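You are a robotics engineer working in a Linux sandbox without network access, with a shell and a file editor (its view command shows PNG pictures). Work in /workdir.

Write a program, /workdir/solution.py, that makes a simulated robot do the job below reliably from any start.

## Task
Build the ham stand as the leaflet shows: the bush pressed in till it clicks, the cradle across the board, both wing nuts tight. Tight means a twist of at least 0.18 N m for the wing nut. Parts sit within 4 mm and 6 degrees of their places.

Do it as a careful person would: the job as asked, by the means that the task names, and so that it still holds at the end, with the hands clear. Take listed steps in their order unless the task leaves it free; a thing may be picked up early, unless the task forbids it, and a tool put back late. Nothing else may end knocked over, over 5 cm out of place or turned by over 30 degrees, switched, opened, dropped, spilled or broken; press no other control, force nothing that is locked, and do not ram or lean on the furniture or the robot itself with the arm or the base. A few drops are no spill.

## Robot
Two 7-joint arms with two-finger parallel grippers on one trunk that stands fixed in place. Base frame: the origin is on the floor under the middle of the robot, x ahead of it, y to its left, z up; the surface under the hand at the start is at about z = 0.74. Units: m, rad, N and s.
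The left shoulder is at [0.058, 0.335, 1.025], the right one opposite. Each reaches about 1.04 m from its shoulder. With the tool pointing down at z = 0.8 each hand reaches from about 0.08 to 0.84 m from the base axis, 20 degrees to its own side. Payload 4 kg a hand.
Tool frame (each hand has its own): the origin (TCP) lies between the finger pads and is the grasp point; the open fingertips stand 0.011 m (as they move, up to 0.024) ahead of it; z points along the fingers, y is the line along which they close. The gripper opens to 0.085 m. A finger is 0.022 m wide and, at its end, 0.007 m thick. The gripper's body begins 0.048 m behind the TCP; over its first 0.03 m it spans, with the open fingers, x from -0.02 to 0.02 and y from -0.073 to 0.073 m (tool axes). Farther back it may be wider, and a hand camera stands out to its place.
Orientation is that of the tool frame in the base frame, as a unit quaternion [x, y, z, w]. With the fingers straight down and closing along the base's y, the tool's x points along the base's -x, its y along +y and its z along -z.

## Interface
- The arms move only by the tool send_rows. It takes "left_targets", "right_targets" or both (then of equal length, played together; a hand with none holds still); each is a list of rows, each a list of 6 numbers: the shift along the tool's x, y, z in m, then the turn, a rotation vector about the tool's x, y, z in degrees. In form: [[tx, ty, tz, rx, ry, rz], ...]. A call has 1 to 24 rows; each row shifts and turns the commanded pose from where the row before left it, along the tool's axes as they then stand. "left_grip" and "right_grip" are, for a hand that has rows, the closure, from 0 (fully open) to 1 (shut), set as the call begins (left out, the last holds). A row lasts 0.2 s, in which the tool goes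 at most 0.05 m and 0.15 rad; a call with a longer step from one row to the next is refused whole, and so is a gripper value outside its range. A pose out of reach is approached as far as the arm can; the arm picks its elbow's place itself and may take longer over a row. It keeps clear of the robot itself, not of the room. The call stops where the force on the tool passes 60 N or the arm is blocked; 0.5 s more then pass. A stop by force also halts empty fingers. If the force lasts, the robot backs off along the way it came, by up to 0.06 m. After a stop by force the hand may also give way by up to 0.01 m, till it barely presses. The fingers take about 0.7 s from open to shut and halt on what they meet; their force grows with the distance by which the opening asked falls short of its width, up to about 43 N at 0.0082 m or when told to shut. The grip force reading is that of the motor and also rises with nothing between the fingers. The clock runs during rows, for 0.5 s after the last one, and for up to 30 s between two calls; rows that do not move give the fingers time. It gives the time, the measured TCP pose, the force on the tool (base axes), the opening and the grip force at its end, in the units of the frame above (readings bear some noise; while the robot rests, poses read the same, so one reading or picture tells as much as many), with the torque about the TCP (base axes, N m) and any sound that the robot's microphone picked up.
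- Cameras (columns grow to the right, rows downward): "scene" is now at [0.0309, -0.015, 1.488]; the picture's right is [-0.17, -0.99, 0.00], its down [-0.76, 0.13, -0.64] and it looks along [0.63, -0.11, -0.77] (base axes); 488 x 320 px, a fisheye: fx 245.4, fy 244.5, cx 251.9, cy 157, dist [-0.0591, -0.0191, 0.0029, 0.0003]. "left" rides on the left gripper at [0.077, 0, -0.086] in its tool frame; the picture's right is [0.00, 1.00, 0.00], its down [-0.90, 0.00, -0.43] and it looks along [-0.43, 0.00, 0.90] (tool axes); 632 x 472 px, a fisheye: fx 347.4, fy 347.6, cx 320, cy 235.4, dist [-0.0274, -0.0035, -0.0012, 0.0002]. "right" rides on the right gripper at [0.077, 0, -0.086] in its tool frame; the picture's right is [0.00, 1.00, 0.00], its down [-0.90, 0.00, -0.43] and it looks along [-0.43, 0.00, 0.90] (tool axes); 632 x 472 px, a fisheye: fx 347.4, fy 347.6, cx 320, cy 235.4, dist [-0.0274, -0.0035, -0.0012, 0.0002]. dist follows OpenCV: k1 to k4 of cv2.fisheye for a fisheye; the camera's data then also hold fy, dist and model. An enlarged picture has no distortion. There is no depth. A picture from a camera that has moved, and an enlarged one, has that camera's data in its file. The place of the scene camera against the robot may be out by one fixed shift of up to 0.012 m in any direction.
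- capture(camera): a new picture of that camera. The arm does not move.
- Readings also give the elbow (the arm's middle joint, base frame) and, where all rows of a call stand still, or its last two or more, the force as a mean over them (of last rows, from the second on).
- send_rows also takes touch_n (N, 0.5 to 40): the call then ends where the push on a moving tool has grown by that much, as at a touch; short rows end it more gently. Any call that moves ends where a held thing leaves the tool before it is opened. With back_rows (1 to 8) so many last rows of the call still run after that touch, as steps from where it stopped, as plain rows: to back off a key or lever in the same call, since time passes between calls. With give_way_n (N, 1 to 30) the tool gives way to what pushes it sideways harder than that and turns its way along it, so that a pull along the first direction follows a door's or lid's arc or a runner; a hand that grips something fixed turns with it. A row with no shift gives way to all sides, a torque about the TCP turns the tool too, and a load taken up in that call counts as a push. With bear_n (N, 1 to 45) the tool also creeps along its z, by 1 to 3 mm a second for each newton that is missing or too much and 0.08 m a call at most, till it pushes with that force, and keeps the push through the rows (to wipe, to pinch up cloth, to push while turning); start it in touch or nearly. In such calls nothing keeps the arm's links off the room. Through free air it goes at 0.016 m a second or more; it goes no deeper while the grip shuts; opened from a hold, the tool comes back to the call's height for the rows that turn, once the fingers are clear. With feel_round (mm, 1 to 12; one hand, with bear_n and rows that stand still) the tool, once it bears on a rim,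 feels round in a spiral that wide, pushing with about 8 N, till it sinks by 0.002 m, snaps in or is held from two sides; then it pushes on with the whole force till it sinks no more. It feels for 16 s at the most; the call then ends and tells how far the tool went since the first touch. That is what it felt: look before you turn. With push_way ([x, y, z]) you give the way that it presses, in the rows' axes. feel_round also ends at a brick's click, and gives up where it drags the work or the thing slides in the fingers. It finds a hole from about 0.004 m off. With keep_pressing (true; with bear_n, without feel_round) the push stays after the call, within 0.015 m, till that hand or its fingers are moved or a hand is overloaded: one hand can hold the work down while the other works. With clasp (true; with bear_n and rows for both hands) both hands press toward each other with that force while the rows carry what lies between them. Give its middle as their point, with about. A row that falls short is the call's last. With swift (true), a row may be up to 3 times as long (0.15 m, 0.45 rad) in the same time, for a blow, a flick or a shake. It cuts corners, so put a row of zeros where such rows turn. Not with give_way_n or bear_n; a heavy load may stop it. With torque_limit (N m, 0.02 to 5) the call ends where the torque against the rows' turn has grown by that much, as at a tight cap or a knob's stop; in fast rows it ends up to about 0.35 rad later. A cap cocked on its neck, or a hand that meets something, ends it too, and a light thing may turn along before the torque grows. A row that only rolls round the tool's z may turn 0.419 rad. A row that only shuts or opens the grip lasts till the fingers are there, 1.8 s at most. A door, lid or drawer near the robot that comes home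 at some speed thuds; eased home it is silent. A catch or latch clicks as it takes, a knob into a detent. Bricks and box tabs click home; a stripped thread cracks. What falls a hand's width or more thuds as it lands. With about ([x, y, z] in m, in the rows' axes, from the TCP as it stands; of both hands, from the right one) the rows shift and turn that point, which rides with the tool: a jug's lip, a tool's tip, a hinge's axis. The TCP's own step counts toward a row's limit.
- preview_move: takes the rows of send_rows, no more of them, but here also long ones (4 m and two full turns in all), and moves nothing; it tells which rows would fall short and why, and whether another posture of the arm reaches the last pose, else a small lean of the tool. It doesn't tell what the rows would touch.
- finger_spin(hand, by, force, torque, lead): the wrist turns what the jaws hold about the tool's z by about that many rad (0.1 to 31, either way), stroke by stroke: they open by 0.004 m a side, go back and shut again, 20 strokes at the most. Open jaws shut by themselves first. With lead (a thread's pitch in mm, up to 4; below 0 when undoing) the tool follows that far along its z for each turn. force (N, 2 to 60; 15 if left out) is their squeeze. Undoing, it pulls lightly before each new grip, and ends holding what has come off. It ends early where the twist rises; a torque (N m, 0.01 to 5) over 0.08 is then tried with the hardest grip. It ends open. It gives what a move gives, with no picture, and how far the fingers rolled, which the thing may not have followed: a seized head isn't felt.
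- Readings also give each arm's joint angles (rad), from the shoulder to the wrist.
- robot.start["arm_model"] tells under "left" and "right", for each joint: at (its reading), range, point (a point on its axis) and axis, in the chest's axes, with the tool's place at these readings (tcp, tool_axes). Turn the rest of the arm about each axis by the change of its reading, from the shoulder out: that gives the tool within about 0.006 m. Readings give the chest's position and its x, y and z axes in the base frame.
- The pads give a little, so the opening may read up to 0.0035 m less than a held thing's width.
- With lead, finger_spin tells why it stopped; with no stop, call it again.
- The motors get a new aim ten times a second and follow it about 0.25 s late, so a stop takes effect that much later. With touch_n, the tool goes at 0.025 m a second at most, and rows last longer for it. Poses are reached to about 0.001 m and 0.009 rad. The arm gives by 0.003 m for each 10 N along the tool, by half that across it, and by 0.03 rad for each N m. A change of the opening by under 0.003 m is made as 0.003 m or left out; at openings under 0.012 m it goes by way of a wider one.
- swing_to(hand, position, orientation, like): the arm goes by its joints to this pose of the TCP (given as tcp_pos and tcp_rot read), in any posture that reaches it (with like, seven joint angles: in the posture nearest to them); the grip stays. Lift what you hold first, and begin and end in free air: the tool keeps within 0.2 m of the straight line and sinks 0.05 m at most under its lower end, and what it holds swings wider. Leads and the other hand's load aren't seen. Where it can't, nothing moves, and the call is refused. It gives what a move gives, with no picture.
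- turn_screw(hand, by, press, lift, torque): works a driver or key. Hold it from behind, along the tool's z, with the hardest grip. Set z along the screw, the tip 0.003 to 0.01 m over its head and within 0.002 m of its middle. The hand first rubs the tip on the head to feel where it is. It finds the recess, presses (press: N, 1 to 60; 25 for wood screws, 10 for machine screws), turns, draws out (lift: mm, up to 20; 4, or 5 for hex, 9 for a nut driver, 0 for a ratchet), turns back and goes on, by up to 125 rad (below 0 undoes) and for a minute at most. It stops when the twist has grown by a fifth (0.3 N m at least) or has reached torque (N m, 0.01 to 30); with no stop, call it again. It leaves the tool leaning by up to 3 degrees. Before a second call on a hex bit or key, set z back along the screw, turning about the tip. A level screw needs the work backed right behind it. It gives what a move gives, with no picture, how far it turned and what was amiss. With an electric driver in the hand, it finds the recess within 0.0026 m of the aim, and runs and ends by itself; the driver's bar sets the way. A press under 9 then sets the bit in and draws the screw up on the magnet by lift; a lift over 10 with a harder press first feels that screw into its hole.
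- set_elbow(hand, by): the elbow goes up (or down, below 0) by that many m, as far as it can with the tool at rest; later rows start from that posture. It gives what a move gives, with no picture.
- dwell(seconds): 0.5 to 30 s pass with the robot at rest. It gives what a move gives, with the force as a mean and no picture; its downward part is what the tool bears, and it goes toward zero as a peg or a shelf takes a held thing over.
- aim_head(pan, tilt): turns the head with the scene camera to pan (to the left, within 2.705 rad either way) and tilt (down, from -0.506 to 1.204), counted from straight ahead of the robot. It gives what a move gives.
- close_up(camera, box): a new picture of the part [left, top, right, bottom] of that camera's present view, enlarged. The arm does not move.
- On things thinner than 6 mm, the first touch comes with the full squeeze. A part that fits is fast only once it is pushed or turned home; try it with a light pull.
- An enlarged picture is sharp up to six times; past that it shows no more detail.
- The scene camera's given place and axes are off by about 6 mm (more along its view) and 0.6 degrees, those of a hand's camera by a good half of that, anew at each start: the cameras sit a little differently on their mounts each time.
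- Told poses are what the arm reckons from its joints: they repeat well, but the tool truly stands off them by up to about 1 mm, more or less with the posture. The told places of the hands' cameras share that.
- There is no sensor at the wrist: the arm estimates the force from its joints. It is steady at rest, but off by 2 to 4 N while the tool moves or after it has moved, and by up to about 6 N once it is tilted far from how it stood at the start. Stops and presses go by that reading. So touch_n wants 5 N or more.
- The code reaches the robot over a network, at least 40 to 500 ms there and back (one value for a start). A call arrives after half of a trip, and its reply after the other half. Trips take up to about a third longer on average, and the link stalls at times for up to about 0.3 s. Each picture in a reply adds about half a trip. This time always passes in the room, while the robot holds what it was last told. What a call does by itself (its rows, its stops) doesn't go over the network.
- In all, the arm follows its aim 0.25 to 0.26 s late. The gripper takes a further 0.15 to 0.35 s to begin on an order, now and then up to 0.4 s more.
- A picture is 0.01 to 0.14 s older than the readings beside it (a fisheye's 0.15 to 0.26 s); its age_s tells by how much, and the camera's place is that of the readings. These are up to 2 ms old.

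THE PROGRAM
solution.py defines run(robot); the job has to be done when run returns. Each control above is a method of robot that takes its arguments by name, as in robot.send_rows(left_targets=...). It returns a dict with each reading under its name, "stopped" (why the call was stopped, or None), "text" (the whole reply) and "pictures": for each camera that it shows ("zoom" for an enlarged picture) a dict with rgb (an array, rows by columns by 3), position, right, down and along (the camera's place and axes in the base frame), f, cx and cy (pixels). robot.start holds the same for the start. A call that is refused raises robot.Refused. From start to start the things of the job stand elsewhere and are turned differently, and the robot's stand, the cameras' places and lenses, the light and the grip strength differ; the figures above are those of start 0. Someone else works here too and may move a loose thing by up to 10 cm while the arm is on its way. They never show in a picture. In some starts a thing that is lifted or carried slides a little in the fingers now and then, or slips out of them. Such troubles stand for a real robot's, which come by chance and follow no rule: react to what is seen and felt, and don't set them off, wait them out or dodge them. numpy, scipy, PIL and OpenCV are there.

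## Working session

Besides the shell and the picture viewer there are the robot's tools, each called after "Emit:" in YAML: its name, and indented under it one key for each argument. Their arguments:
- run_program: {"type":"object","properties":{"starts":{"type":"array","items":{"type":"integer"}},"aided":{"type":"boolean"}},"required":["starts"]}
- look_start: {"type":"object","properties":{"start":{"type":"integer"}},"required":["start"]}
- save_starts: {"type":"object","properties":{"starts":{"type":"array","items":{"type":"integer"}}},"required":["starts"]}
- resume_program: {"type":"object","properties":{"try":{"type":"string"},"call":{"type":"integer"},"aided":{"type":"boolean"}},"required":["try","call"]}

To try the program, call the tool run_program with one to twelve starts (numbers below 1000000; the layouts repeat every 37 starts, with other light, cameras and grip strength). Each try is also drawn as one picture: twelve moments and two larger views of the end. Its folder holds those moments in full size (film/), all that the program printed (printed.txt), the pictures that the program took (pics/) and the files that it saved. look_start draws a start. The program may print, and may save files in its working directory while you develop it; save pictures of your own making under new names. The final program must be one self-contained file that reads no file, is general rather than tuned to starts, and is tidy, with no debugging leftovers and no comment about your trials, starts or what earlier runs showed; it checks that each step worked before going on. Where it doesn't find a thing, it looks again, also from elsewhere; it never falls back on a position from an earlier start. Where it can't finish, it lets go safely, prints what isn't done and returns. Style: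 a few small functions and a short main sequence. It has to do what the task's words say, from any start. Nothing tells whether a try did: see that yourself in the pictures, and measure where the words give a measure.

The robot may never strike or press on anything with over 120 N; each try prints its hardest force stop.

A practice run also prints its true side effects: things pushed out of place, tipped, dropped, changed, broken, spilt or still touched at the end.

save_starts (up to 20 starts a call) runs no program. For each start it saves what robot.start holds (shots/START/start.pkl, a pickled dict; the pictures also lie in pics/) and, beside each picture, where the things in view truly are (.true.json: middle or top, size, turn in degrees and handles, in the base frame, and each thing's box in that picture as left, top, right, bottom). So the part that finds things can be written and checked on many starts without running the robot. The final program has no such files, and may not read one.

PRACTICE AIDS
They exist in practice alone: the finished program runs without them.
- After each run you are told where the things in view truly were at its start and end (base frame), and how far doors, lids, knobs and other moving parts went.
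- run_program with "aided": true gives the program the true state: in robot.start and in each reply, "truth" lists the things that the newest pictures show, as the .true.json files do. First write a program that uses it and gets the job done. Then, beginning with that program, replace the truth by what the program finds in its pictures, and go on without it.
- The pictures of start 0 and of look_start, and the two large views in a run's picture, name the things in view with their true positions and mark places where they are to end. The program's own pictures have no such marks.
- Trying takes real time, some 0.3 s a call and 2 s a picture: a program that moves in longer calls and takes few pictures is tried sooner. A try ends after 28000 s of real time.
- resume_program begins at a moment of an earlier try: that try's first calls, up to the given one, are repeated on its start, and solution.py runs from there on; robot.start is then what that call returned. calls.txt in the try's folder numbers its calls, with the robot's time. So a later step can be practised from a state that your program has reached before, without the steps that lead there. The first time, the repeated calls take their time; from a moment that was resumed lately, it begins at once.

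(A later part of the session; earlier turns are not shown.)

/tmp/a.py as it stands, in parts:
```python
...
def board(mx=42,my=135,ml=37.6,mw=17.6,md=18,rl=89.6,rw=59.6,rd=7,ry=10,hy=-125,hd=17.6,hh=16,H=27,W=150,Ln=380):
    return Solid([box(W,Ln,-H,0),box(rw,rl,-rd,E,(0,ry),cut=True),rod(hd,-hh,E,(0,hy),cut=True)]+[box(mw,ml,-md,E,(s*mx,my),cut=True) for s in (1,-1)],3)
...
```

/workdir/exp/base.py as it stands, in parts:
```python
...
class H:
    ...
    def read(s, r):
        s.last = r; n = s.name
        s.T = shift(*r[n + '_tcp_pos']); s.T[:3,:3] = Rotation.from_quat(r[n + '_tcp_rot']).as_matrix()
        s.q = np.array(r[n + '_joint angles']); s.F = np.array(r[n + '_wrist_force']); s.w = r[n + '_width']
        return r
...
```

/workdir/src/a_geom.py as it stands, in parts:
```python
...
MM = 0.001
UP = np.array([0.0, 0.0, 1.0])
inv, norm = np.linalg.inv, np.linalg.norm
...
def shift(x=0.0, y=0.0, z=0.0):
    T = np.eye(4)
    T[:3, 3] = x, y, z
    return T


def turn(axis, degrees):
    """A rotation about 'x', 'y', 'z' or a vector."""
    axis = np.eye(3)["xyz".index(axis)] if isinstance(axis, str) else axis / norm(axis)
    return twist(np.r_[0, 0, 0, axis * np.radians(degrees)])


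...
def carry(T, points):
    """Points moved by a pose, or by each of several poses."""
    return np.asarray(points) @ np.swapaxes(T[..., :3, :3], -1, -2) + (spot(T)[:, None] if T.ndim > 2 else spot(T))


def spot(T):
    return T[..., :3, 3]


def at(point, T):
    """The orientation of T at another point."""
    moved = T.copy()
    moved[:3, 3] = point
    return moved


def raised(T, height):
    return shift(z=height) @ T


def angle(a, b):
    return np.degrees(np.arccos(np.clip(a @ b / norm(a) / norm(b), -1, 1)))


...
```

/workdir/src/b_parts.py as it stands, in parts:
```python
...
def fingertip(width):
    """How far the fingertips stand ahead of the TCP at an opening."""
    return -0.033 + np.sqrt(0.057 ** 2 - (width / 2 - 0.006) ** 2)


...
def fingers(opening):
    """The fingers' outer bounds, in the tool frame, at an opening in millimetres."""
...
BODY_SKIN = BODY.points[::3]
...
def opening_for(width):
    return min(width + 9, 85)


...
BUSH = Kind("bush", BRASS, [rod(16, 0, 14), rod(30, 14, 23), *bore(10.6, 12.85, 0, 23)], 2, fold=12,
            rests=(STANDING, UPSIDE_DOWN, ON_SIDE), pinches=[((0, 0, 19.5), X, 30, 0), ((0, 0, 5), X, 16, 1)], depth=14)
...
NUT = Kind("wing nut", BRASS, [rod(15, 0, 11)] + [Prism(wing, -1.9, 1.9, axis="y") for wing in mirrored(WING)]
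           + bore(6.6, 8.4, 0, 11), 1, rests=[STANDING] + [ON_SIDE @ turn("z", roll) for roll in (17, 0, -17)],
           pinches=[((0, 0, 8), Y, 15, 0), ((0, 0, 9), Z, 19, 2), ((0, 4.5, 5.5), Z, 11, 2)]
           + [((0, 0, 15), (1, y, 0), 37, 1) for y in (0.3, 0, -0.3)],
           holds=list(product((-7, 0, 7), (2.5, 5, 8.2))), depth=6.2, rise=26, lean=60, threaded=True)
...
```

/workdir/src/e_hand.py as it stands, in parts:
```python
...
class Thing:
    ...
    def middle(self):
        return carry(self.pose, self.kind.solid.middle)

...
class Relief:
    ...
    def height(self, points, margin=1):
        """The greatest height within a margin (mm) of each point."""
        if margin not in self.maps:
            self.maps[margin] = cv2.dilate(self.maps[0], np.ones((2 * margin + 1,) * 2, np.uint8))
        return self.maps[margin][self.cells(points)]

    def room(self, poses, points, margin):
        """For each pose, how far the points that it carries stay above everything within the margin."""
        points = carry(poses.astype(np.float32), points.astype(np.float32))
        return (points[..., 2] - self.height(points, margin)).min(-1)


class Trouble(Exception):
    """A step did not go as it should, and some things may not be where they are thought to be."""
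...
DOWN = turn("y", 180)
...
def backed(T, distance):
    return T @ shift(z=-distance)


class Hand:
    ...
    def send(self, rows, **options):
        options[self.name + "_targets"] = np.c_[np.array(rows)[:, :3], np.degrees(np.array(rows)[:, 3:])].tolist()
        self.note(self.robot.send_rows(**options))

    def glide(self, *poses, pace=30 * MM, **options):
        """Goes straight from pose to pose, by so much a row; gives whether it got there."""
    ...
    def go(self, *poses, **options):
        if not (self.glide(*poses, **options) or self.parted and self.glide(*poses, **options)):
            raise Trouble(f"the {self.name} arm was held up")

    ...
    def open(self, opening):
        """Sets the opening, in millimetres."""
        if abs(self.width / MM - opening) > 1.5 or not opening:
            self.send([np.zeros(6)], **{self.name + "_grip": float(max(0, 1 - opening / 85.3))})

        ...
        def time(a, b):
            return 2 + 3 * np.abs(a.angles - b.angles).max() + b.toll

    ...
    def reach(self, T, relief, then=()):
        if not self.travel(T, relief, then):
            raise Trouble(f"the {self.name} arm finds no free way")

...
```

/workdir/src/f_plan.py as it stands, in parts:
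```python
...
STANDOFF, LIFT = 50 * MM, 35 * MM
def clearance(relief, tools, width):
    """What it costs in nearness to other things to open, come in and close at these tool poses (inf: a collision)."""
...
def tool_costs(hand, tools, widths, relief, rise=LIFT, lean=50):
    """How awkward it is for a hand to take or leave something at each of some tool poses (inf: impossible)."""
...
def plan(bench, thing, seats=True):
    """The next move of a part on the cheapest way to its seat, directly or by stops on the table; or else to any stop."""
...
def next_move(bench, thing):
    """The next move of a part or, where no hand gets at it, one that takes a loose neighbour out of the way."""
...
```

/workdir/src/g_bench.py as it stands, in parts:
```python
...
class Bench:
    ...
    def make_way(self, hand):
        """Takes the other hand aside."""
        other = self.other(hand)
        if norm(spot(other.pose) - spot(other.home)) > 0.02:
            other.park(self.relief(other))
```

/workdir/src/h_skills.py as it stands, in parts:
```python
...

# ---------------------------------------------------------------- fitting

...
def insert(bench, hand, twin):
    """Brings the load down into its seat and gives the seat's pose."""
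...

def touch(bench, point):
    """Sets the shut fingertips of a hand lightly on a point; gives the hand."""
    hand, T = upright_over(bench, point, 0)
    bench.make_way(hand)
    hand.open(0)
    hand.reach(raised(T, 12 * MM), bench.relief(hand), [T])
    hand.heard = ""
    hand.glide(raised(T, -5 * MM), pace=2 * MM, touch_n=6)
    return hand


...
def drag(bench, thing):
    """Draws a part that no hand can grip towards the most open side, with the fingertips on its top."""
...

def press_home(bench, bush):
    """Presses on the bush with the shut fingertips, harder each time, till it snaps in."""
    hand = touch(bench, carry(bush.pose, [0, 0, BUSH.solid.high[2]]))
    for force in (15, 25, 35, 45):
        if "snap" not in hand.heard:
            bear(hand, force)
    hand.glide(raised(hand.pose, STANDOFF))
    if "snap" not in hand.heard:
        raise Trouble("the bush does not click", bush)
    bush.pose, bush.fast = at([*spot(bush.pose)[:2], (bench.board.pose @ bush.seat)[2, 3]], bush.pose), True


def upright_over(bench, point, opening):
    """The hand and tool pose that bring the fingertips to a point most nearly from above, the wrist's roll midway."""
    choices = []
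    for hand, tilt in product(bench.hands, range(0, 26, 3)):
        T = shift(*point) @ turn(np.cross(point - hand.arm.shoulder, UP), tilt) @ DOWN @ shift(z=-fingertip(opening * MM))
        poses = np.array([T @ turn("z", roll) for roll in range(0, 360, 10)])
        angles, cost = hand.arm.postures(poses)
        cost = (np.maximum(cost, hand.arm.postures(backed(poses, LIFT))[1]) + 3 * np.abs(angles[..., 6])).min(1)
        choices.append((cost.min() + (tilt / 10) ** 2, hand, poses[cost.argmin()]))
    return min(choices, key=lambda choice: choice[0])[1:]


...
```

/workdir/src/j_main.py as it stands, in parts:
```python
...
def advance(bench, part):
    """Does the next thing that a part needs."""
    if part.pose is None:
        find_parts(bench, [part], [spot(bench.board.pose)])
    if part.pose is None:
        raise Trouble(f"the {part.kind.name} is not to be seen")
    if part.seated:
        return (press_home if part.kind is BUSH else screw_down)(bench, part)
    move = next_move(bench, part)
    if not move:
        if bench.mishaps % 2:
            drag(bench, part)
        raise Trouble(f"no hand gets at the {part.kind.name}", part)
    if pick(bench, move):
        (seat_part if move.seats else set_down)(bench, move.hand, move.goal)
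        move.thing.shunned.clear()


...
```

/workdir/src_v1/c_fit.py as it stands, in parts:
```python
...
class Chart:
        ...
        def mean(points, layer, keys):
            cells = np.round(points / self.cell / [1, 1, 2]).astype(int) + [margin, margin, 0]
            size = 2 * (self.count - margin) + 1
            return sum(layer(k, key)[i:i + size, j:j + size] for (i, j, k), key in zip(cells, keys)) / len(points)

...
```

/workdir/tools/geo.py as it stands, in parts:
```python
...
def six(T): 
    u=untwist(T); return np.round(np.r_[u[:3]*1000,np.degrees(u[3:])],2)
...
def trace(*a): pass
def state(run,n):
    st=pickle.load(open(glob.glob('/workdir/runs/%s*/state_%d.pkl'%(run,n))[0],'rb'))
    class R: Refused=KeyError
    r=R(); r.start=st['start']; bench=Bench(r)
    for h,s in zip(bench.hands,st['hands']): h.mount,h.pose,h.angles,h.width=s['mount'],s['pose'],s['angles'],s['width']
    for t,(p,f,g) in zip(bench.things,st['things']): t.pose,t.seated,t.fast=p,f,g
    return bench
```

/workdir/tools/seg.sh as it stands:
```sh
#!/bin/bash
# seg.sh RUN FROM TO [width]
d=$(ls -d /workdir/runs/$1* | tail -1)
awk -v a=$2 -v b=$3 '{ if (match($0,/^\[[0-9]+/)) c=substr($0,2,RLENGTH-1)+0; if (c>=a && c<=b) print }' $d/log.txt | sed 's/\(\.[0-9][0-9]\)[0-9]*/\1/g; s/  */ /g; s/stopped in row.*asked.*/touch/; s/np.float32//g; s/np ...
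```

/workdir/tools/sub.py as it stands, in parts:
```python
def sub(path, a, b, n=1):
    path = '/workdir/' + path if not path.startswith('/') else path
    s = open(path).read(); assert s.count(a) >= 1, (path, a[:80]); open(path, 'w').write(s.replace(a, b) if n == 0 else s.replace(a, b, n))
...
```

```bash
cd /workdir && tools/seg.sh 034_start7 588 730 200 | grep -v swing | head -90; ls runs/034_start7 | grep state | tr '\n' ' '
```

```text
[588 1063s] v139 seated bar match 0.97 moved [-0.01 0.98 0.03] [0.56 0.19 -0.2] at [676.4 156. 973.4]
[588 1063s] STATE wing nut ['645', '556'] cpu 173
[588 1063s] plan wing nut right 37 1302 True 6.19 0.30 90.00
[599 1087s] v140 measure wing nut match 0.93 moved [-1.27 0.91 0.] [0. -0. -0.16] at [518.2 -268.4 752.6]
[599 1087s] v141 measure wing nut match 0.92 moved [-1.3 0.89 -0.09] [16.06 2.09 0.05] at [518.2 -268.5 752.5]
[599 1087s] v142 measure wing nut match 0.91 moved [-1.32 0.93 -0.13] [32.69 4.12 -0.06] at [518.1 -268.4 752.4]
[599 1087s] v143 measure wing nut match 0.57 moved [-9.84 -0.11 -0.05] [0. -0. -0.7] at [529.1 -267. 752.5]
[599 1087s] v144 measure wing nut match 0.57 moved [-9.82 -0.1 -0.] [0. -0. -0.75] at [529.1 -267. 752.6]
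[599 1087s] v145 measure wing nut match 0.57 moved [-9.8 -0.21 -0.02] [0. -0. -0.21] at [529.1 -267. 752.5]
[602 1105s] gripped 37.70 37 [0.52 0.12 -0.93 0.03 0.14 -0.02] [-0.4 -0.8 2.3]
[607 1114s] v146 load wing nut match 0.92 moved [-0.37 -0.61 -0.7] [0.31 0.07 0.13] at [719.6 153.7 1007.6] ((0.92), (146.13)) ((0.95), (154.05))
[609 1119s] SOUND ['heard: thud']
[609 1119s] TROUBLE once: the left arm was held up
[616 1130s] v147 load wing nut match 0.47 moved [-4.68 -6.59 3.23] [23.65 -2.16 3.25] at [715.2 151. 1011.7] ((0.35), (-19.65)) ((0.47), (24.28))
[616 1130s] TROUBLE the wing nut is not in the fingers as it was
[629 1155s] v148 measure wing nut match 0.17 moved [-6.25 25.01 -30.1] [-0.43 -0.18 0.36] at [713.4 178.6 977.5]
[633 1166s] worth wing nut 0.42 [735.49 93.01 750.54]
[636 1178s] worth wing nut 0.54 [729.86 95.33 752.44]
[636 1178s] worth wing nut 0.53 [729.74 95.39 750.76]
[636 1178s] worth wing nut 0.50 [731.29 88.97 751.75]
[636 1178s] worth wing nut 0.47 [621.99 227.42 773.81]
[640 1195s] worth wing nut 0.76 [718.45 90.98 774.45]
[642 1203s] v149 measure wing nut match 0.86 moved [-0.8 0.01 2.01] [-16.88 -26.88 -8.51] at [716.4 91.7 776.6]
[642 1203s] v150 measure wing nut match 0.68 moved [-0.47 0.99 -1.59] [-0. 0. -8.45] at [716.8 92.7 773.]
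[642 1203s] v151 measure wing nut match 0.85 moved [-0.41 0.97 -1.31] [0. 0. -9.4] at [716.7 92.8 773.3]
[642 1203s] v152 measure wing nut match 0.43 moved [-5.47 -6.04 -1.42] [-0. 0. -7.83] at [722.9 101.8 773.1]
[642 1203s] v153 measure wing nut match 0.45 moved [-5.46 -6. -1.6] [-0. 0. -8.2] at [722.9 101.8 773.]
[642 1203s] v154 measure wing nut match 0.43 moved [-5.44 -6.05 -1.41] [-0. 0. -8.12] at [722.9 101.8 773.1]
[642 1203s] cand wing nut 0.86 0.86 [722.02 99.76 776.58]
[645 1212s] v155 measure wing nut match 0.83 moved [0.12 0.26 0.1] [0. 0. -0.96] at [716.4 92.1 776.7]
[645 1212s] v156 measure wing nut match 0.66 moved [0.79 1.1 -3.41] [-0. -0. 2.85] at [717.6 92.6 773.2]
[645 1212s] v157 measure wing nut match 0.83 moved [0.19 0.42 -0.49] [-18.14 -25.54 -0.37] at [716.5 92.2 776.1]
[645 1212s] v158 measure wing nut match 0.46 moved [-4.83 -6.73 0.07] [0. -0. -0.26] at [722.8 101. 776.6]
[645 1212s] v159 measure wing nut match 0.48 moved [-5.04 -6.87 0.71] [0. -0. -0.27] at [722.6 100.9 777.3]
[645 1212s] v160 measure wing nut match 0.47 moved [-5.05 -6.68 0.24] [0. -0. -0.41] at [722.6 101.1 776.8]
[645 1212s] ground 0.83 3.53 2.31 False
[645 1212s] STATE wing nut ['645', '556'] cpu 233
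[645 1212s] plan wing nut left 15 0 True inf 90.00 180.00
[645 1212s] TROUBLE no hand gets at the wing nut
[652 1239s] v161 measure wing nut match 0.87 moved [-0.81 0.65 -0.92] [0.01 0. -0.47] at [715.5 92.8 775.8]
[652 1239s] v162 measure wing nut match 0.85 moved [-1. 0.5 -0.68] [-8.33 -13.05 0.29] at [715.4 92.6 775.8]
[652 1239s] v163 measure wing nut match 0.84 moved [-0.97 0.55 -0.72] [-18.39 -26.82 0.07] at [715.4 92.6 775.8]
[652 1239s] v164 measure wing nut match 0.70 moved [-5.97 -6.42 -0.83] [-13.36 -20.21 0.68] at [721.8 101.6 776.]
[652 1239s] v165 measure wing nut match 0.38 moved [-2.44 -0.42 -3.34] [-0. 0. -1.4] at [725.7 107.4 773.3]
[652 1239s] v166 measure wing nut match 0.53 moved [-6.09 -6.63 -0.74] [0. -0. 3.24] at [721.3 101.6 775.9]
[652 1239s] STATE wing nut ['645', '570'] cpu 251
[652 1239s] plan wing nut left 15 0 True inf 90.00 180.00
[659 1281s] press 5 [738.4 73.2 803.8] [-1.7 -1.5 1.5] None
[660 1282s] TROUBLE no hand gets at the wing nut
[670 1302s] v167 measure wing nut match 0.40 moved [-9.45 7.61 -2.19] [-0. -0. -2.41] at [727.4 88.2 773.6]
[670 1302s] v168 measure wing nut match 0.44 moved [-10.61 9.93 -2.76] [0. -0. 6.02] at [727.4 89.7 773.]
[670 1302s] v169 measure wing nut match 0.39 moved [-8.94 9.06 -2.35] [0. -0. 2.97] at [728.6 89.1 773.4]
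[670 1302s] v170 measure wing nut match 0.37 moved [-11.53 5.19 -2.21] [-0. 0. -2.68] at [737.6 100.9 773.5]
[670 1302s] v171 measure wing nut match 0.36 moved [-9.01 6.42 -2.44] [0. 0. -0.11] at [739.8 102.4 773.3]
[670 1302s] v172 measure wing nut match 0.41 moved [-3.65 6.34 -2.32] [-0. -0. 4.96] at [744.4 102.9 773.4]
[673 1324s] worth wing nut 0.82 [716.4 92.76 773.38]
[675 1332s] v173 measure wing nut match 0.69 moved [0.26 0.55 -0.53] [-0.43 0.55 2.05] at [716.9 93.1 773.]
[675 1332s] v174 measure wing nut match 0.83 moved [0.2 0.49 -0.27] [0. 0. -0.13] at [716.6 93.2 773.2]
[675 1332s] v175 measure wing nut match 0.64 moved [-0.55 1.09 -0.38] [0. -0. 4.59] at [716.5 93.4 773.1]
[675 1332s] v176 measure wing nut match 0.53 moved [-4.3 -5.3 -0.42] [18.17 3.36 0.37] at [723.4 103.1 775.2]
[675 1332s] v177 measure wing nut match 0.53 moved [-4.06 -5.19 -1.36] [18.73 3.63 0.55] at [723.7 103.2 774.4]
[675 1332s] v178 measure wing nut match 0.50 moved [-5.19 -5.54 2.92] [17.89 2.81 1.14] at [722.4 103. 778.6]
[675 1332s] cand wing nut 0.83 0.87 [722.26 101.24 773.22]
[678 1342s] v179 measure wing nut match 0.83 moved [-0.34 -0.04 0.19] [0. 0. -0.16] at [716.2 93.2 773.4]
[678 1342s] v180 measure wing nut match 0.86 moved [-0.24 -0.63 2.09] [-9.93 -12.99 -0.19] at [716.3 92.6 775.4]
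[678 1342s] v181 measure wing nut match 0.86 moved [-0.23 -0.56 1.96] [-19.03 -27.11 -0.35] at [716.3 92.7 775.1]
[678 1342s] v182 measure wing nut match 0.33 moved [2.12 3.77 -0.05] [0. -0. 1.86] at [729.8 113.2 773.2]
[678 1342s] v183 measure wing nut match 0.50 moved [-4.86 -5.49 -0.54] [19.09 4.33 -0.01] at [723.2 103.4 774.9]
[678 1342s] v184 measure wing nut match 0.42 moved [-5.2 -7.3 0.89] [0. -0. 0.13] at [722.7 101.9 774.1]
[678 1342s] ground 0.86 2.17 0.95 False
[678 1342s] STATE wing nut ['645', '527'] cpu 296
[678 1342s] plan wing nut left 15 0 True inf 90.00 180.00
[678 1342s] TROUBLE no hand gets at the wing nut
[685 1370s] v185 measure wing nut match 0.90 moved [-0.65 0.28 0.59] [0.01 0. -0.68] at [715.6 93. 775.9]
[685 1370s] v186 measure wing nut match 0.88 moved [-0.75 0.23 0.71] [-8.82 -13.33 -0.2] at [715.6 92.9 775.9]
[685 1370s] v187 measure wing nut match 0.87 moved [-0.79 0.16 0.77] [-18.43 -26.77 -0.12] at [715.5 92.8 776.]
[685 1370s] v188 measure wing nut match 0.58 moved [-5.8 -6.78 0.59] [0. 0. 0.85] at [721.8 101.9 775.9]
[685 1370s] v189 measure wing nut match 0.61 moved [-5.85 -6.95 0.78] [-2.73 -5.94 1.02] at [721.7 101.7 776.3]
[685 1370s] v190 measure wing nut match 0.54 moved [-5.85 -6.88 0.7] [0. -0. 2.25] at [721.6 101.9 776.]
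[685 1370s] STATE wing nut ['645', '537'] cpu 313
[685 1370s] plan wing nut left 15 0 True inf 90.00 180.00
[691 1403s] press 5 [739.8 70.9 802.6] [-2. -1.2 -0.1] None
[692 1404s] TROUBLE no hand gets at the wing nut
[702 1424s] v191 measure wing nut match 0.40 moved [-9.82 9.11 -2.96] [-0. 0. 6.19] at [728.3 89. 772.9]
[702 1424s] v192 measure wing nut match 0.42 moved [-9.65 9.07 -3.11] [0. -0. 3.35] at [728. 89.2 772.8]
[702 1424s] v193 measure wing nut match 0.39 moved [-9.42 8.81 -2.9] [-0. -0. 4.12] at [728.4 88.9 773.]
[702 1424s] v194 measure wing nut match 0.36 moved [-9.57 5.11 -2.96] [-0. -0. 1.25] at [739.1 101.5 772.9]
[702 1424s] v195 measure wing nut match 0.42 moved [-5.84 3.4 -7.77] [-0. 0. -9.27] at [744.2 98.6 768.1]
[702 1424s] v196 measure wing nut match 0.56 moved [-8.09 1.9 -9.61] [0. -0. -0.43] at [740.8 98.1 766.3]
[705 1449s] worth wing nut 0.80 [716.65 92.9 773.38]
state_110.pkl state_147.pkl state_182.pkl state_191.pkl state_231.pkl state_297.pkl state_321.pkl state_366.pkl state_389.pkl state_428.pkl state_467.pkl state_506.pkl state_546.pkl state_588.pkl state_645.pkl state_652.pkl state_678.pkl state_685.pkl state_710.pkl state_717.pkl state_742.pkl state_749.pkl state_774.pkl state_781.pkl 
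```

View /workdir/runs/034_start7/film.png

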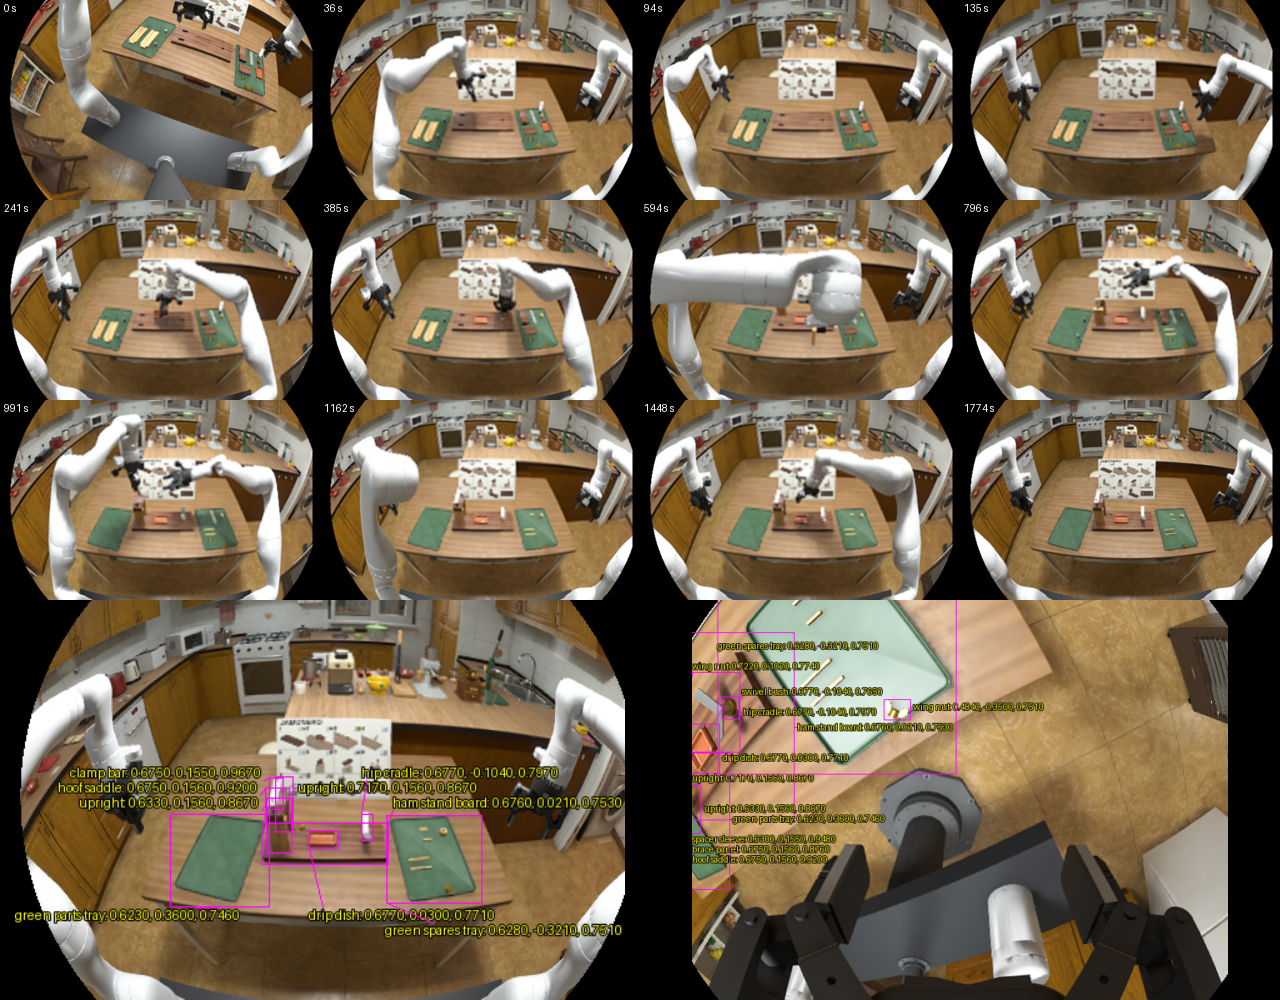

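```bash
cd /workdir && cat tools/geo.py; cat > /tmp/t1.py <<'E'
exec(open('/workdir/tools/geo.py').read())
for n in (645, 678):
    bench = state('034_start7', n)
    nut = bench.parts[-2]; kind = NUT
    print(np.round(nut.pose, 3))
    relief = bench.relief(nut, *bench.hands)
    grips, widths, dislike = kind.grips
    print(len(grips), np.unique(widths, return_counts=True))
    tools = (nut.pose @ kind.twins)[:, None] @ grips
    tilt = np.degrees(np.arccos(np.clip(-tools[..., 2, 2], -1, 1)))
    for w in np.unique(widths):
        sel = (tilt < 80) & (widths == w)
        T = tools[sel]
        c = clearance(relief, T, w)
        points = np.vstack([fingers(o).points for o in (w, opening_for(w))])
        print(w, sel.sum(), 'fingers ok', (relief.room(T, points, 1) > -MM).sum(), 'body ok', (relief.room(T, BODY_SKIN, 9) > 7*MM).sum(), 'clear', np.isfinite(c).sum(), [np.isfinite(tool_costs(h, T, np.full(len(T), w), relief)).sum() for h in bench.hands], np.round(tilt[sel][np.isfinite(c)])[:20])
E
python3 /tmp/t1.py
```

```text
import sys, time, pickle, glob; sys.path.insert(0,'/workdir/tools')
from common import loadpic, save, load
for _f in sorted(glob.glob('/workdir/src/[a-y]_*.py')): exec(compile(open(_f).read(),_f,'exec'))
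np.set_printoptions(suppress=True,linewidth=160,precision=3)
def camera_pose(picture):
    T = shift(*picture["position"]); u, _, v = np.linalg.svd(np.array([picture[k] for k in ("right", "down", "along")]).T); T[:3, :3] = u @ v
    return T
def overlay(view, solid, T, im=None, k=1):
    im=view.rgb.copy() if im is None else im
    e=Edges(view,solid,T); f=e.found(T)
    for p,g in zip(e.origin,f):
        cv2.circle(im,(int(p[0]*16),int(p[1]*16)),16*k,(0,255,0) if g>.6 else (255,0,0),-1,cv2.LINE_AA,4)
    return im
def sheet(path,ims,cols=3,scale=1):
    h=max(i.shape[0] for i in ims); w=max(i.shape[1] for i in ims)
    M=np.zeros((h*((len(ims)+cols-1)//cols),w*cols,3),np.uint8)
    for k,i in enumerate(ims): M[k//cols*h:k//cols*h+i.shape[0],k%cols*w:k%cols*w+i.shape[1]]=i
    save(path,cv2.resize(M,None,fx=scale,fy=scale,interpolation=cv2.INTER_AREA))
def six(T): 
    u=untwist(T); return np.round(np.r_[u[:3]*1000,np.degrees(u[3:])],2)
def shape_fit(make,params,views,poses,tie,fixed=(),rounds=4,reach=2*MM):
    """joint Gauss-Newton over shape parameters; views is a list of view groups, each group with its own pose"""
    from scipy.spatial import cKDTree
    params=dict(params); poses=list(poses); guess=list(poses)
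    names=[k for k in params if k not in fixed]
    for it in range(rounds):
        S=make(**params)
        poses=[fit(vs,S,T,tie)[0] for vs,T,g in zip(views,poses,guess)]
        alt=[make(**{**params,k:params[k]+0.04}) for k in names]
        A=np.eye(len(names))/ (2.0)**2; b=np.zeros(len(names))
        for vs,T,g in zip(views,poses,guess):
            Hpp=tie.copy(); Hps=0; Hss=0; bs=0; bp=np.zeros(6)
            for v in vs:
                e=Edges(v,S,T); gap,sure,lever=e.pulls(T,max(reach/2*0.55**it,0.2*MM))
                idx=cKDTree(S.points).query(e.points)[1]; cols=[]
                for a in alt:
                    d,j=cKDTree(np.c_[a.points,np.abs(a.tangents)*3*MM]).query(np.c_[e.points,np.abs(S.tangents[idx])*3*MM])
                    dp=a.points[j]-e.points; t=S.tangents[idx]; dp-=t*np.sum(dp*t,1)[:,None]
                    dp[norm(dp,axis=1)>0.1*MM]=0
                    cols.append(np.sum((dp@T[:3,:3].T)*lever[:,:3],1)/0.04)
                Js=np.array(cols).T; w=sure*40/max(len(gap),40)/(0.15*MM)**2
                Hpp=Hpp+lever.T@(lever*w[:,None]); Hps=Hps+lever.T@(Js*w[:,None]); Hss=Hss+Js.T@(Js*w[:,None])
                bp=bp+lever.T@(w*gap); bs=bs+Js.T@(w*gap)
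            A+=Hss-Hps.T@np.linalg.solve(Hpp,Hps); b+=bs-Hps.T@np.linalg.solve(Hpp,bp)
        d=np.linalg.solve(A,b); sd=np.sqrt(np.diag(inv(A)))
        for k,x in zip(names,d): params[k]+=x
    print({k:'%.2f±%.2f'%(params[k],s) for k,s in zip(names,sd)})
    S=make(**params)
    res=[fit(vs,S,T,tie) for vs,T,g in zip(views,poses,guess)]
    for r,g in zip(res,guess): print('   match %.2f'%r[1],'d',np.round((spot(r[0])-spot(g))*1000,1),np.round(np.degrees(untwist(r[0]@inv(g))[3:]),2))
    return [overlay(v,S,r[0]) for vs,r in zip(views,res) for v in vs]
KINDS={k.name:k for k in list(globals().values()) if isinstance(k,Kind)}
def reload_views(path):
    d=pickle.load(open(path,'rb')); vs=[]
    for v in d['views']:
        bl=[(KINDS[n].solid if n in KINDS else PALM if n=='body' else BODY if n=='BODY' else fingers(n),P) for n,P in v['blockers']]
        vs.append(View(dict(rgb=cv2.imdecode(v['jpg'],1),f=v['f'],cx=v['centre'][0],cy=v['centre'][1]),v['pose'],bl))
    return d,vs

def trace(*a): pass
def state(run,n):
    st=pickle.load(open(glob.glob('/workdir/runs/%s*/state_%d.pkl'%(run,n))[0],'rb'))
    class R: Refused=KeyError
    r=R(); r.start=st['start']; bench=Bench(r)
    for h,s in zip(bench.hands,st['hands']): h.mount,h.pose,h.angles,h.width=s['mount'],s['pose'],s['angles'],s['width']
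    for t,(p,f,g) in zip(bench.things,st['things']): t.pose,t.seated,t.fast=p,f,g
    return bench
[[-0.773 -0.236  0.588  0.716]
 [ 0.563  0.172  0.809  0.092]
 [-0.292  0.956 -0.     0.777]
 [ 0.     0.     0.     1.   ]]
1490 (array([11, 15, 19, 37]), array([ 42, 432,  56, 960]))
11 38 fingers ok 12 body ok 10 clear 8 [np.int64(0), np.int64(0)] [28. 28. 43. 43. 43. 43. 58. 58.]
15 252 fingers ok 0 body ok 0 clear 0 [np.int64(0), np.int64(0)] []
19 56 fingers ok 4 body ok 12 clear 4 [np.int64(0), np.int64(0)] [43. 43. 43. 43.]
37 852 fingers ok 0 body ok 36 clear 0 [np.int64(0), np.int64(0)] []
[[-0.777 -0.238  0.583  0.716]
 [ 0.557  0.17   0.813  0.093]
 [-0.292  0.956  0.     0.775]
 [ 0.     0.     0.     1.   ]]
1490 (array([11, 15, 19, 37]), array([ 42, 432,  56, 960]))
11 38 fingers ok 10 body ok 10 clear 7 [np.int64(0), np.int64(0)] [28. 43. 43. 43. 43. 58. 58.]
15 252 fingers ok 0 body ok 0 clear 0 [np.int64(0), np.int64(0)] []
19 56 fingers ok 4 body ok 12 clear 4 [np.int64(0), np.int64(0)] [43. 43. 43. 43.]
37 852 fingers ok 0 body ok 36 clear 0 [np.int64(0), np.int64(0)] []
```

```bash
cd /workdir && cp -r src src_bak34 && cat > /tmp/e1.py <<'E'
import sys; sys.path.insert(0,'tools')
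from sub import sub, between
s = open('src/h_skills.py').read()
a = s.index('def touch(bench, point):'); b = s.index('def upright_over(')
s = s[:a] + '''def press_home(bench, bush):
    """Presses on the bush with the shut fingertips, harder each time, till it snaps in."""
    hand, T = upright_over(bench, carry(bush.pose, [0, 0, BUSH.solid.high[2]]), 0)
    bench.make_way(hand)
    hand.open(0)
    hand.reach(raised(T, 12 * MM), bench.relief(hand), [T])
    hand.heard = ""
    hand.glide(raised(T, -5 * MM), pace=2 * MM, touch_n=6)
    for force in (15, 25, 35, 45):
        if "snap" not in hand.heard:
            hand.send(np.zeros((10, 6)), bear_n=force, push_way=(-hand.pose[2, :3]).tolist())
            trace("press", force, spot(hand.pose) / MM, hand.force, hand.reply["stopped"])
    hand.glide(raised(hand.pose, STANDOFF))
    if "snap" not in hand.heard:
        raise Trouble("the bush does not click", bush)
    bush.pose, bush.fast = at([*spot(bush.pose)[:2], (bench.board.pose @ bush.seat)[2, 3]], bush.pose), True


''' + s[b:]
a = s.index('# ---------------------------------------------------------------- fitting')
s = s[:a] + '''def sweep_out(bench, thing):
    """Pushes a part that no hand can grip towards open ground with the shut fingertips."""
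    push = plan_push(bench, thing)
    if push:
        hand, first, last, way = push
        bench.make_way(hand)
        hand.open(0)
        hand.reach(backed(first, STANDOFF), bench.relief(hand), [first, last])
        if hand.glide(first, pace=5 * MM, touch_n=9):
            hand.glide(last, pace=3 * MM, touch_n=9)
            thing.pose = shift(*way) @ thing.pose
        trace("pushed", hand.name, way / MM, six(inv(last) @ hand.pose), angle(first[:3, 2], -UP))
        hand.go(backed(hand.pose, STANDOFF), pace=15 * MM)


''' + s[a:]
open('src/h_skills.py','w').write(s)
sub('src/j_main.py', 'drag(bench, part)', 'sweep_out(bench, part)')
s = open('src/f_plan.py').read()
s += '''

def plan_push(bench, thing):
    """The hand, first and last tool pose and way for a push that brings a part to more open ground, or None."""
    relief, full, points = bench.relief(thing, *bench.hands), bench.relief(*bench.hands), thing.points
    tips, ground = fingers(0).points, points[:, 2].min()
    tools = np.array([turn("z", bearing) @ turn("x", tilt) @ DOWN @ turn("z", roll - bearing) @ shift(z=-fingertip(0))
                      for tilt, bearing, roll in product((8, 25, 42, 60), range(0, 360, 30), range(0, 360, 30))])
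    tools[:, 2, 3] += ground + 2 * MM - carry(tools, tips)[..., 2].min(1)
    choices = []
    for bearing, length in product(range(0, 360, 30), (20 * MM, 45 * MM)):
        way = turn("z", bearing)[:3, 0]
        if max(relief.height(points + part * length * way).max() for part in (0.3, 0.6, 1)) > ground + 6 * MM:
            continue
        crowding = sum(np.maximum(relief.height(points + length * way, margin) - ground, 0).mean() for margin in (8, 20, 35, 55))
        behind = np.r_[thing.middle[:2], 0] + way * ((points - thing.middle) @ way).min()
        stages = [shift(*behind + along * way) @ tools for along in (-17 * MM, length / 2 - 12 * MM, length - 9 * MM)]
        for hand in bench.hands:
            cost = sum(tool_costs(hand, stage, 0, around) for stage, around in zip(stages, (full, relief, relief))) / 3
            best = cost.argmin()
            cost = cost[best] + 40 * crowding + 30 * norm(thing.middle + length * way - [0.5, 0, ground]) + bench.dice.uniform(0, 1)
            choices.append((cost, hand, stages[0][best], stages[-1][best], length * way))
    return min((choice for choice in choices if np.isfinite(choice[0])), key=lambda choice: choice[0], default=[0])[1:]
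'''
open('src/f_plan.py','w').write(s)
E
python3 /tmp/e1.py; cat > /tmp/t2.py <<'E'
exec(open('/workdir/tools/geo.py').read())
bench = state('034_start7', 678); nut = bench.parts[-2]
for i in range(4):
    t=time.time(); m = next_move(bench, nut); print('move', bool(m), time.time()-t)
    if m: break
    t=time.time(); p = plan_push(bench, nut); print(time.time()-t)
    if not p: print('no push'); break
    print(p[0].name, spot(p[1]), p[1][:3,2], p[3]); nut.pose = shift(*p[3]) @ nut.pose
E
python3 /tmp/t2.py
```

```text
move False 4.505620718002319
0.3608407974243164
right [0.692 0.102 0.795] [ 0.     0.669 -0.743] [ 0.039 -0.023  0.   ]
move True 2.7024357318878174
```

```bash
cd /workdir && cat > tools/spill.py <<'E'
"""spill.py INDEX COUNT RADIUS: drops part INDEX at random round its seat, all earlier parts seated; can it be got?"""
exec(open('/workdir/tools/geo.py').read())
idx, count, radius = int(sys.argv[1]), int(sys.argv[2]), float(sys.argv[3]); rng = np.random.default_rng(idx)
srcs = [('034_start7', 110), ('034_start1', 102), ('034_start2', 114)]
res = {}
for n in range(count):
    bench = state(*srcs[n % 3]); bench.stocked = True
    if n % 2:
        d = shift(0.05, 0.0, 0)
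        for t in bench.things:
            if t.pose is not None: t.pose = d @ t.pose
    for p in bench.parts[:idx]: p.pose, p.seated = bench.board.pose @ p.seat, True
    part = bench.parts[idx]; kind = part.kind; relief = bench.relief(part, *bench.hands)
    for _ in range(500):
        xy = spot(bench.board.pose @ part.seat)[:2] + rng.normal(0, radius, 2)
        T = shift(*xy, 0) @ turn('z', rng.uniform(0, 360)) @ kind.rests[rng.integers(len(kind.rests))]
        h = relief.height(carry(T, kind.solid.skin))
        if np.percentile(h, 40) > h.max() - 1e-3 and h.max() < 0.775: part.pose = raised(T, h.max()); break
    where = (carry(inv(bench.board.pose), part.middle) / MM).round(); out = ''
    for i in range(4):
        m = plan(bench, part)
        if m: out += 'G'; break
        p = plan_push(bench, part)
        if not p: out += 'X'; break
        out += 'p'; T = shift(*p[3]) @ part.pose; pts = carry(T, kind.solid.skin)
        part.pose = raised(T, relief.height(pts).max() - pts[:, 2].min())
    res[out] = res.get(out, 0) + 1
    if out != 'G': print(kind.name, 'board', spot(bench.board.pose)[:2], 'at', where, 'z', part.pose[:3, 2].round(1), out, flush=True)
print(kind.name, res)
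E
(timeout 560 python3 tools/spill.py 10 70 0.06 > /tmp/s10.txt 2>&1 &) ; timeout 250 python3 tools/spill.py 8 50 0.06; timeout 300 python3 tools/spill.py 9 40 0.06; cat /tmp/s10.txt
```

```text
sleeve board [ 0.625 -0.031] at [-25. 101.  15.] z [0. 0. 1.] X
sleeve {'G': 49, 'X': 1}
bar board [0.625 0.069] at [33. 72.  4.] z [0. 0. 1.] pppp
bar board [0.725 0.02 ] at [143. 147. -23.] z [0. 0. 1.] pppp
bar board [ 0.625 -0.031] at [-103.  148.  -23.] z [0. 0. 1.] X
bar board [0.625 0.069] at [10. 72.  4.] z [0. 0. 1.] pppp
bar board [ 0.575 -0.031] at [-43.  60.   4.] z [0. 0. 1.] X
bar board [0.625 0.069] at [118. 145. -23.] z [0. 0. 1.] pppp
bar board [0.725 0.02 ] at [-111.  130.  -23.] z [0. 0. 1.] pG
bar board [0.575 0.069] at [-50.  92.   4.] z [0. 0. 1.] pG
bar board [ 0.625 -0.031] at [136. 153. -23.] z [0. 0. 1.] pG
bar board [0.625 0.069] at [-121.  158.  -23.] z [0. 0. 1.] ppX
bar board [ 0.575 -0.031] at [  3. 185.   4.] z [0. 0. 1.] pppp
bar board [0.725 0.02 ] at [43. 47.  4.] z [0. 0. 1.] pppp
bar board [0.575 0.069] at [162. 190. -23.] z [0. 0. 1.] pG
bar board [ 0.625 -0.031] at [122. 116. -23.] z [0. 0. 1.] pG
bar board [ 0.625 -0.031] at [126. 139. -23.] z [0. 0. 1.] pG
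bar board [0.675 0.02 ] at [-51.   2.   4.] z [0. 0. 1.] ppG
bar board [0.625 0.069] at [44. 87.  4.] z [0. 0. 1.] pppG
bar board [0.725 0.02 ] at [124. 131. -23.] z [0. 0. 1.] pppp
bar board [0.575 0.069] at [119. 152. -23.] z [0. 0. 1.] ppG
bar board [ 0.625 -0.031] at [128.  73. -23.] z [0. 0. 1.] pG
bar board [0.675 0.02 ] at [-55.  76.   4.] z [0. 0. 1.] pG
bar {'G': 19, 'pppp': 7, 'X': 2, 'pG': 8, 'ppX': 1, 'ppG': 2, 'pppG': 1}
wing nut board [0.675 0.02 ] at [ 96. 164. -17.] z [0. 0. 1.] ppX
wing nut board [0.725 0.02 ] at [ 5. 91.  7.] z [0.3 1.  0. ] pppG
wing nut board [0.575 0.069] at [60. 95.  7.] z [ 0.4 -0.9  0. ] ppG
wing nut board [ 0.575 -0.031] at [100. 142. -20.] z [0.8 0.6 0. ] pppG
wing nut board [0.725 0.02 ] at [105.  99. -20.] z [ 0.3 -1.   0. ] X
wing nut board [0.575 0.069] at [-43. 208. -20.] z [-0.2 -1.   0. ] ppG
wing nut board [ 0.625 -0.031] at [108.  82. -20.] z [0.4 0.9 0. ] pppp
wing nut board [0.675 0.02 ] at [111.  78. -20.] z [0.6 0.8 0. ] pX
wing nut board [0.625 0.069] at [69. 92.  7.] z [0.2 1.  0. ] ppG
wing nut board [ 0.625 -0.031] at [69. 56.  7.] z [0.5 0.9 0. ] pG
wing nut board [0.675 0.02 ] at [106.  73. -20.] z [ 0.6 -0.8  0. ] ppX
wing nut board [0.625 0.069] at [-25.  80.   7.] z [0.8 0.7 0. ] pG
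wing nut board [ 0.575 -0.031] at [45. 47.  7.] z [ 1.  -0.2  0. ] pG
wing nut board [0.675 0.02 ] at [ 77. 121.   7.] z [ 0.9 -0.5  0. ] pX
wing nut board [ 0.575 -0.031] at [  7. 178.  10.] z [0. 0. 1.] pppp
```

```bash
cd /workdir && cat /tmp/s10.txt | tail -1; python3 tools/sm.py 033_start4 033_start6 | cut -c1-330; ls runs | wc -l; grep -l "slipped" runs/*/log.txt | tr '\n' ' '
```

```text
wing nut board [0.675 0.02 ] at [117. 128. -20.] z [-0.1 -1.   0. ] X
== 033_start4

 98/198s dish <r w56 seat c2 t0>0> p z2.06
 132/273s bush <r w30 seat c3 t0>0> !146 STOP swing_to stopped (right hand): the held thing left the tool; the commanded pose is now the measured one! !146 TROUBLE the bush slipped!
 171/355s bush <r w30 seat c3 t0>0> p z1.82
 204/424s bush press15 press25 heard: snap'] press35
 213/451s cradle <r w22 seat c1 t0>0> p z-0.47
 248/510s upright <l w56 STOP c12 t15>75> !262 STOP send_rows stopped in row 3 (left hand): the held thing left the tool; the commanded pose is now the measu! !262 TROUBLE the upright slipped!
 280/592s upright <l w56 STOP c13 t15>75>
 301/649s upright <r w16 seat c3 t45>45> !317 TROUBLE the fingers missed the upright!
 338/738s upright <l w56 STOP c11 t36>45>
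 360/808s upright <r w16 seat c3 t45>45> !376 TROUBLE the fingers missed the upright!
 396/900s upright <r w56 STOP c13 t15>75>
 416/950s upright <l w16 seat c3 t15>15> p z1.27
 460/1028s upright <l w56 STOP c13 t15>75> v161:load0.88(0,0,-0|-3,2,-0)
 483/1083s upright <l w16 seat c3 t15>15> !503 noway 44 2! p z0.32
 525/1164s brace <r w79 STOP c12 t30>60>
 548/1215s brace <l w12 seat c1 t0>0>
    [-1.36 -1.6 1.5 ]] P P P P
    [-1.52 -1.41 1.4 ]] P P P P P P P P P p z-1.05
 658/1406s saddle <r w50 STOP c8 t0>0>
 681/1450s saddle <l w50 seat c1 t0>0> v183:load0.95(-0,-0,-6|-0,0,0)
    [-1.26 -1.53 1.08]] p z0.14
 721/1527s sleeve <l w15 seat c1 t15>15> !736 STOP swing_to stopped (left hand): the held thing left the tool; the commanded pose is now the measured one! !736 TROUBLE the sleeve slipped!
 754/1595s sleeve <l w15 seat cinf t90>0> <l w15 STOP c1 t0>0>
 775/1651s sleeve <l w30 STOP c17 t0>0>
 797/1694s sleeve <l w15 seat c6 t60>30> p z0.25
 836/1771s sleeve <l w15 seat c2 t0>0> p z0.12
 874/1841s bar <r w22 STOP c11 t0>0>
 895/1881s bar <l w22 seat c3 t0>0>
    [-1.07 -1.35 1.02]] p z0.28
 934/1949s wing nut <r w37 seat c6 t0>90>
 944/1974s wing nut <l w37 seat c6 t60>30> p z0.27
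 983/2074s wing nutssssssssssss !1064 STOP send_rows stopped in row 2 (left hand): the held thing left the tool; the commanded pose is now the measu! !1064 TROUBLE the left arm was held up!
 1064/2284s wing nutTT !1085 STOP send_rows stopped in row 3 (left hand): the held thing left the tool; the commanded pose is now the measu! gap0.31
 1093/2330s wing nut <r w37 seat c11 t15>75>
 1102/2349s wing nut <r w11 STOP c19 t28>45> v258:load0.96(-0,0,-4|1,-1,0)
 1122/2402s wing nut <r w37 seat c7 t0>90>
 1131/2419s wing nut <l w37 seat c6 t0>90> p z-0.07
 1167/2503s wing nutssssssssssssTT gap0.67 !1273 DONE []! | last 1273 2746  ['719', '599'] cpu 382
== 033_start6

 114/194s dish <r w56 seat c2 t15>15> !127 STOP swing_to stopped (right hand): the held thing left the tool; the commanded pose is now the measured one! !127 TROUBLE the dish slipped!
 157/258s dish <l w56 seat c2 t0>0> !171 TROUBLE the fingers missed the dish!
 179/293s dish <l w56 seat cinf t180>180> !179 TROUBLE no hand gets at the dish!
 281/492s dish <r w56 seat c2 t9>15> v102:load0.68(1,1,-0|-4,-1,-1) P P P p z1.02
 390/674s bush <r w30 seat c4 t0>0> p z1.44
 428/737s bush press15 heard: snap'] press25
 436/758s cradle <r w22 seat c1 t0>0> P z-0.65
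 476/817s upright <l w56 STOP c13 t15>75>
 498/865s upright <l w16 seat c3 t15>15> !514 STOP send_rows stopped in row 3 (left hand): the held thing left the tool; the commanded pose is now the measu! !514 TROUBLE the upright slipped!
 537/940s upright <l w16 seat c3 t15>15> p z0.77
 579/1015s upright <l w56 STOP c12 t15>75> v139:load0.86(-1,-1,-5|-2,1,0)
 604/1066s upright <r w16 seat c3 t45>45> p z0.95
 646/1130s brace <r w79 STOP c12 t30>60>
 669/1175s brace <l w12 seat c1 t0>0> !685 STOP send_rows stopped in row 3 (left hand): the held thing left the tool; the commanded pose is now the measu! !685 TROUBLE the brace slipped!
 703/1235s brace <l w12 seat c1 t0>0> !715 STOP send_rows stopped in row 3 (left hand): the held thing left the tool; the commanded pose is now the measu! !715 TROUBLE the brace slipped!
 766/1343s brace <l w12 seat c3 t15>15>
    [2.01 1.29 0.79]] p z-0.05
 805/1418s saddle <l w50 seat c4 t15>15>
    [1.41 0.55 2.46]] p z-0.92
 843/1483s sleeve <l w15 seat c1 t15>15> !857 STOP send_rows stopped in row 3 (left hand): the held thing left the tool; the commanded pose is now the measu! !857 TROUBLE the sleeve slipped! !858 STOP send_rows stopped in row 1 (left hand): the held thing left the tool; the commanded pose is now the measu!
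 876/1536s sleeve <l w30 STOP c18 t0>0>
 897/1582s sleeve <l w15 seat c7 t60>30> arc p z-0.39
 937/1646s sleeve <l w15 seat c1 t0>0> arc arc p z0.68 !977 TROUBLE the right arm was held up!
 978/1726s sleeve <l w15 seat c1 t0>0> p z-0.06
 1017/1786s bar <r w22 STOP c11 t0>0>
 1038/1819s bar <l w22 seat c3 t0>0>
    [-0.86 0.39 0.76]] p z0.84
 1078/1882s wing nut <r w37 seat c6 t0>90>
 1088/1900s wing nut <r w37 seat c8 t0>90> arc p z-0.39
 1123/1985s wing nutssssssssssTssTT !1225 STOP send_rows stopped in row 2 (left hand): the held thing left the tool; the commanded pose is now the measu! gap0.57
 1233/2208s wing nut <r w37 seat c6 t45>45>
 1241/2220s wing nut <r w37 seat c7 t30>60> !1253 TROUBLE the fingers missed the wing nut!
 1263/2273s wing nut <l w11 STOP c20 t32>15>
 1283/2326s wing nut <r w37 seat c5 t0>90>
 1294/2351s wing nut <r w37 seat c7 t0>90> p z-0.15
 1331/2427s wing nutssssssssssssT !1418 STOP send_rows stopped in row 3 (left hand): the held thing left the tool; the commanded pose is now the measu!T !1426 STOP send_rows stopped in row 3 (left hand): the held thing left the tool; the commanded pose is now the measu! gap0.12 !1436 DONE []! | last 1436 2643  ['770', '633'] cpu
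53
runs/032_start0/log.txt runs/032_start5/log.txt runs/033_start4/log.txt runs/033_start6/log.txt 
```

```bash
cd /workdir && tools/seg.sh 034_start7 602 612 260; sed -n 603,616p runs/034_start7/calls.txt | cut -c1-330
```

```text
[602 1105s] gripped 37.70 37 [0.52 0.12 -0.93 0.03 0.14 -0.02] [-0.4 -0.8 2.3]
[603 1106s] REFUSED swing_to it found no way there; nothing moved
[607 1114s] v146 load wing nut match 0.92 moved [-0.37 -0.61 -0.7] [0.31 0.07 0.13] at [719.6 153.7 1007.6] ((0.92), (146.13)) ((0.95), (154.05))
[609 1119s] SOUND ['heard: thud']
[609 1119s] STOP swing_to stopped (right hand): the held thing left the tool; the commanded pose is now the measured one
[609 1119s] TROUBLE once: the left arm was held up
603 1106.1 s send_rows
604 1111.5 s send_rows
605 1113.4 s send_rows
606 1114.5 s dwell
607 1114.7 s close_up
608 1117.3 s send_rows
609 1119.0 s swing_to
610 1125.1 s swing_to
611 1126.3 s send_rows
612 1127.5 s dwell
613 1127.7 s close_up
614 1129.4 s send_rows
615 1130.5 s dwell
616 1130.7 s close_up
```

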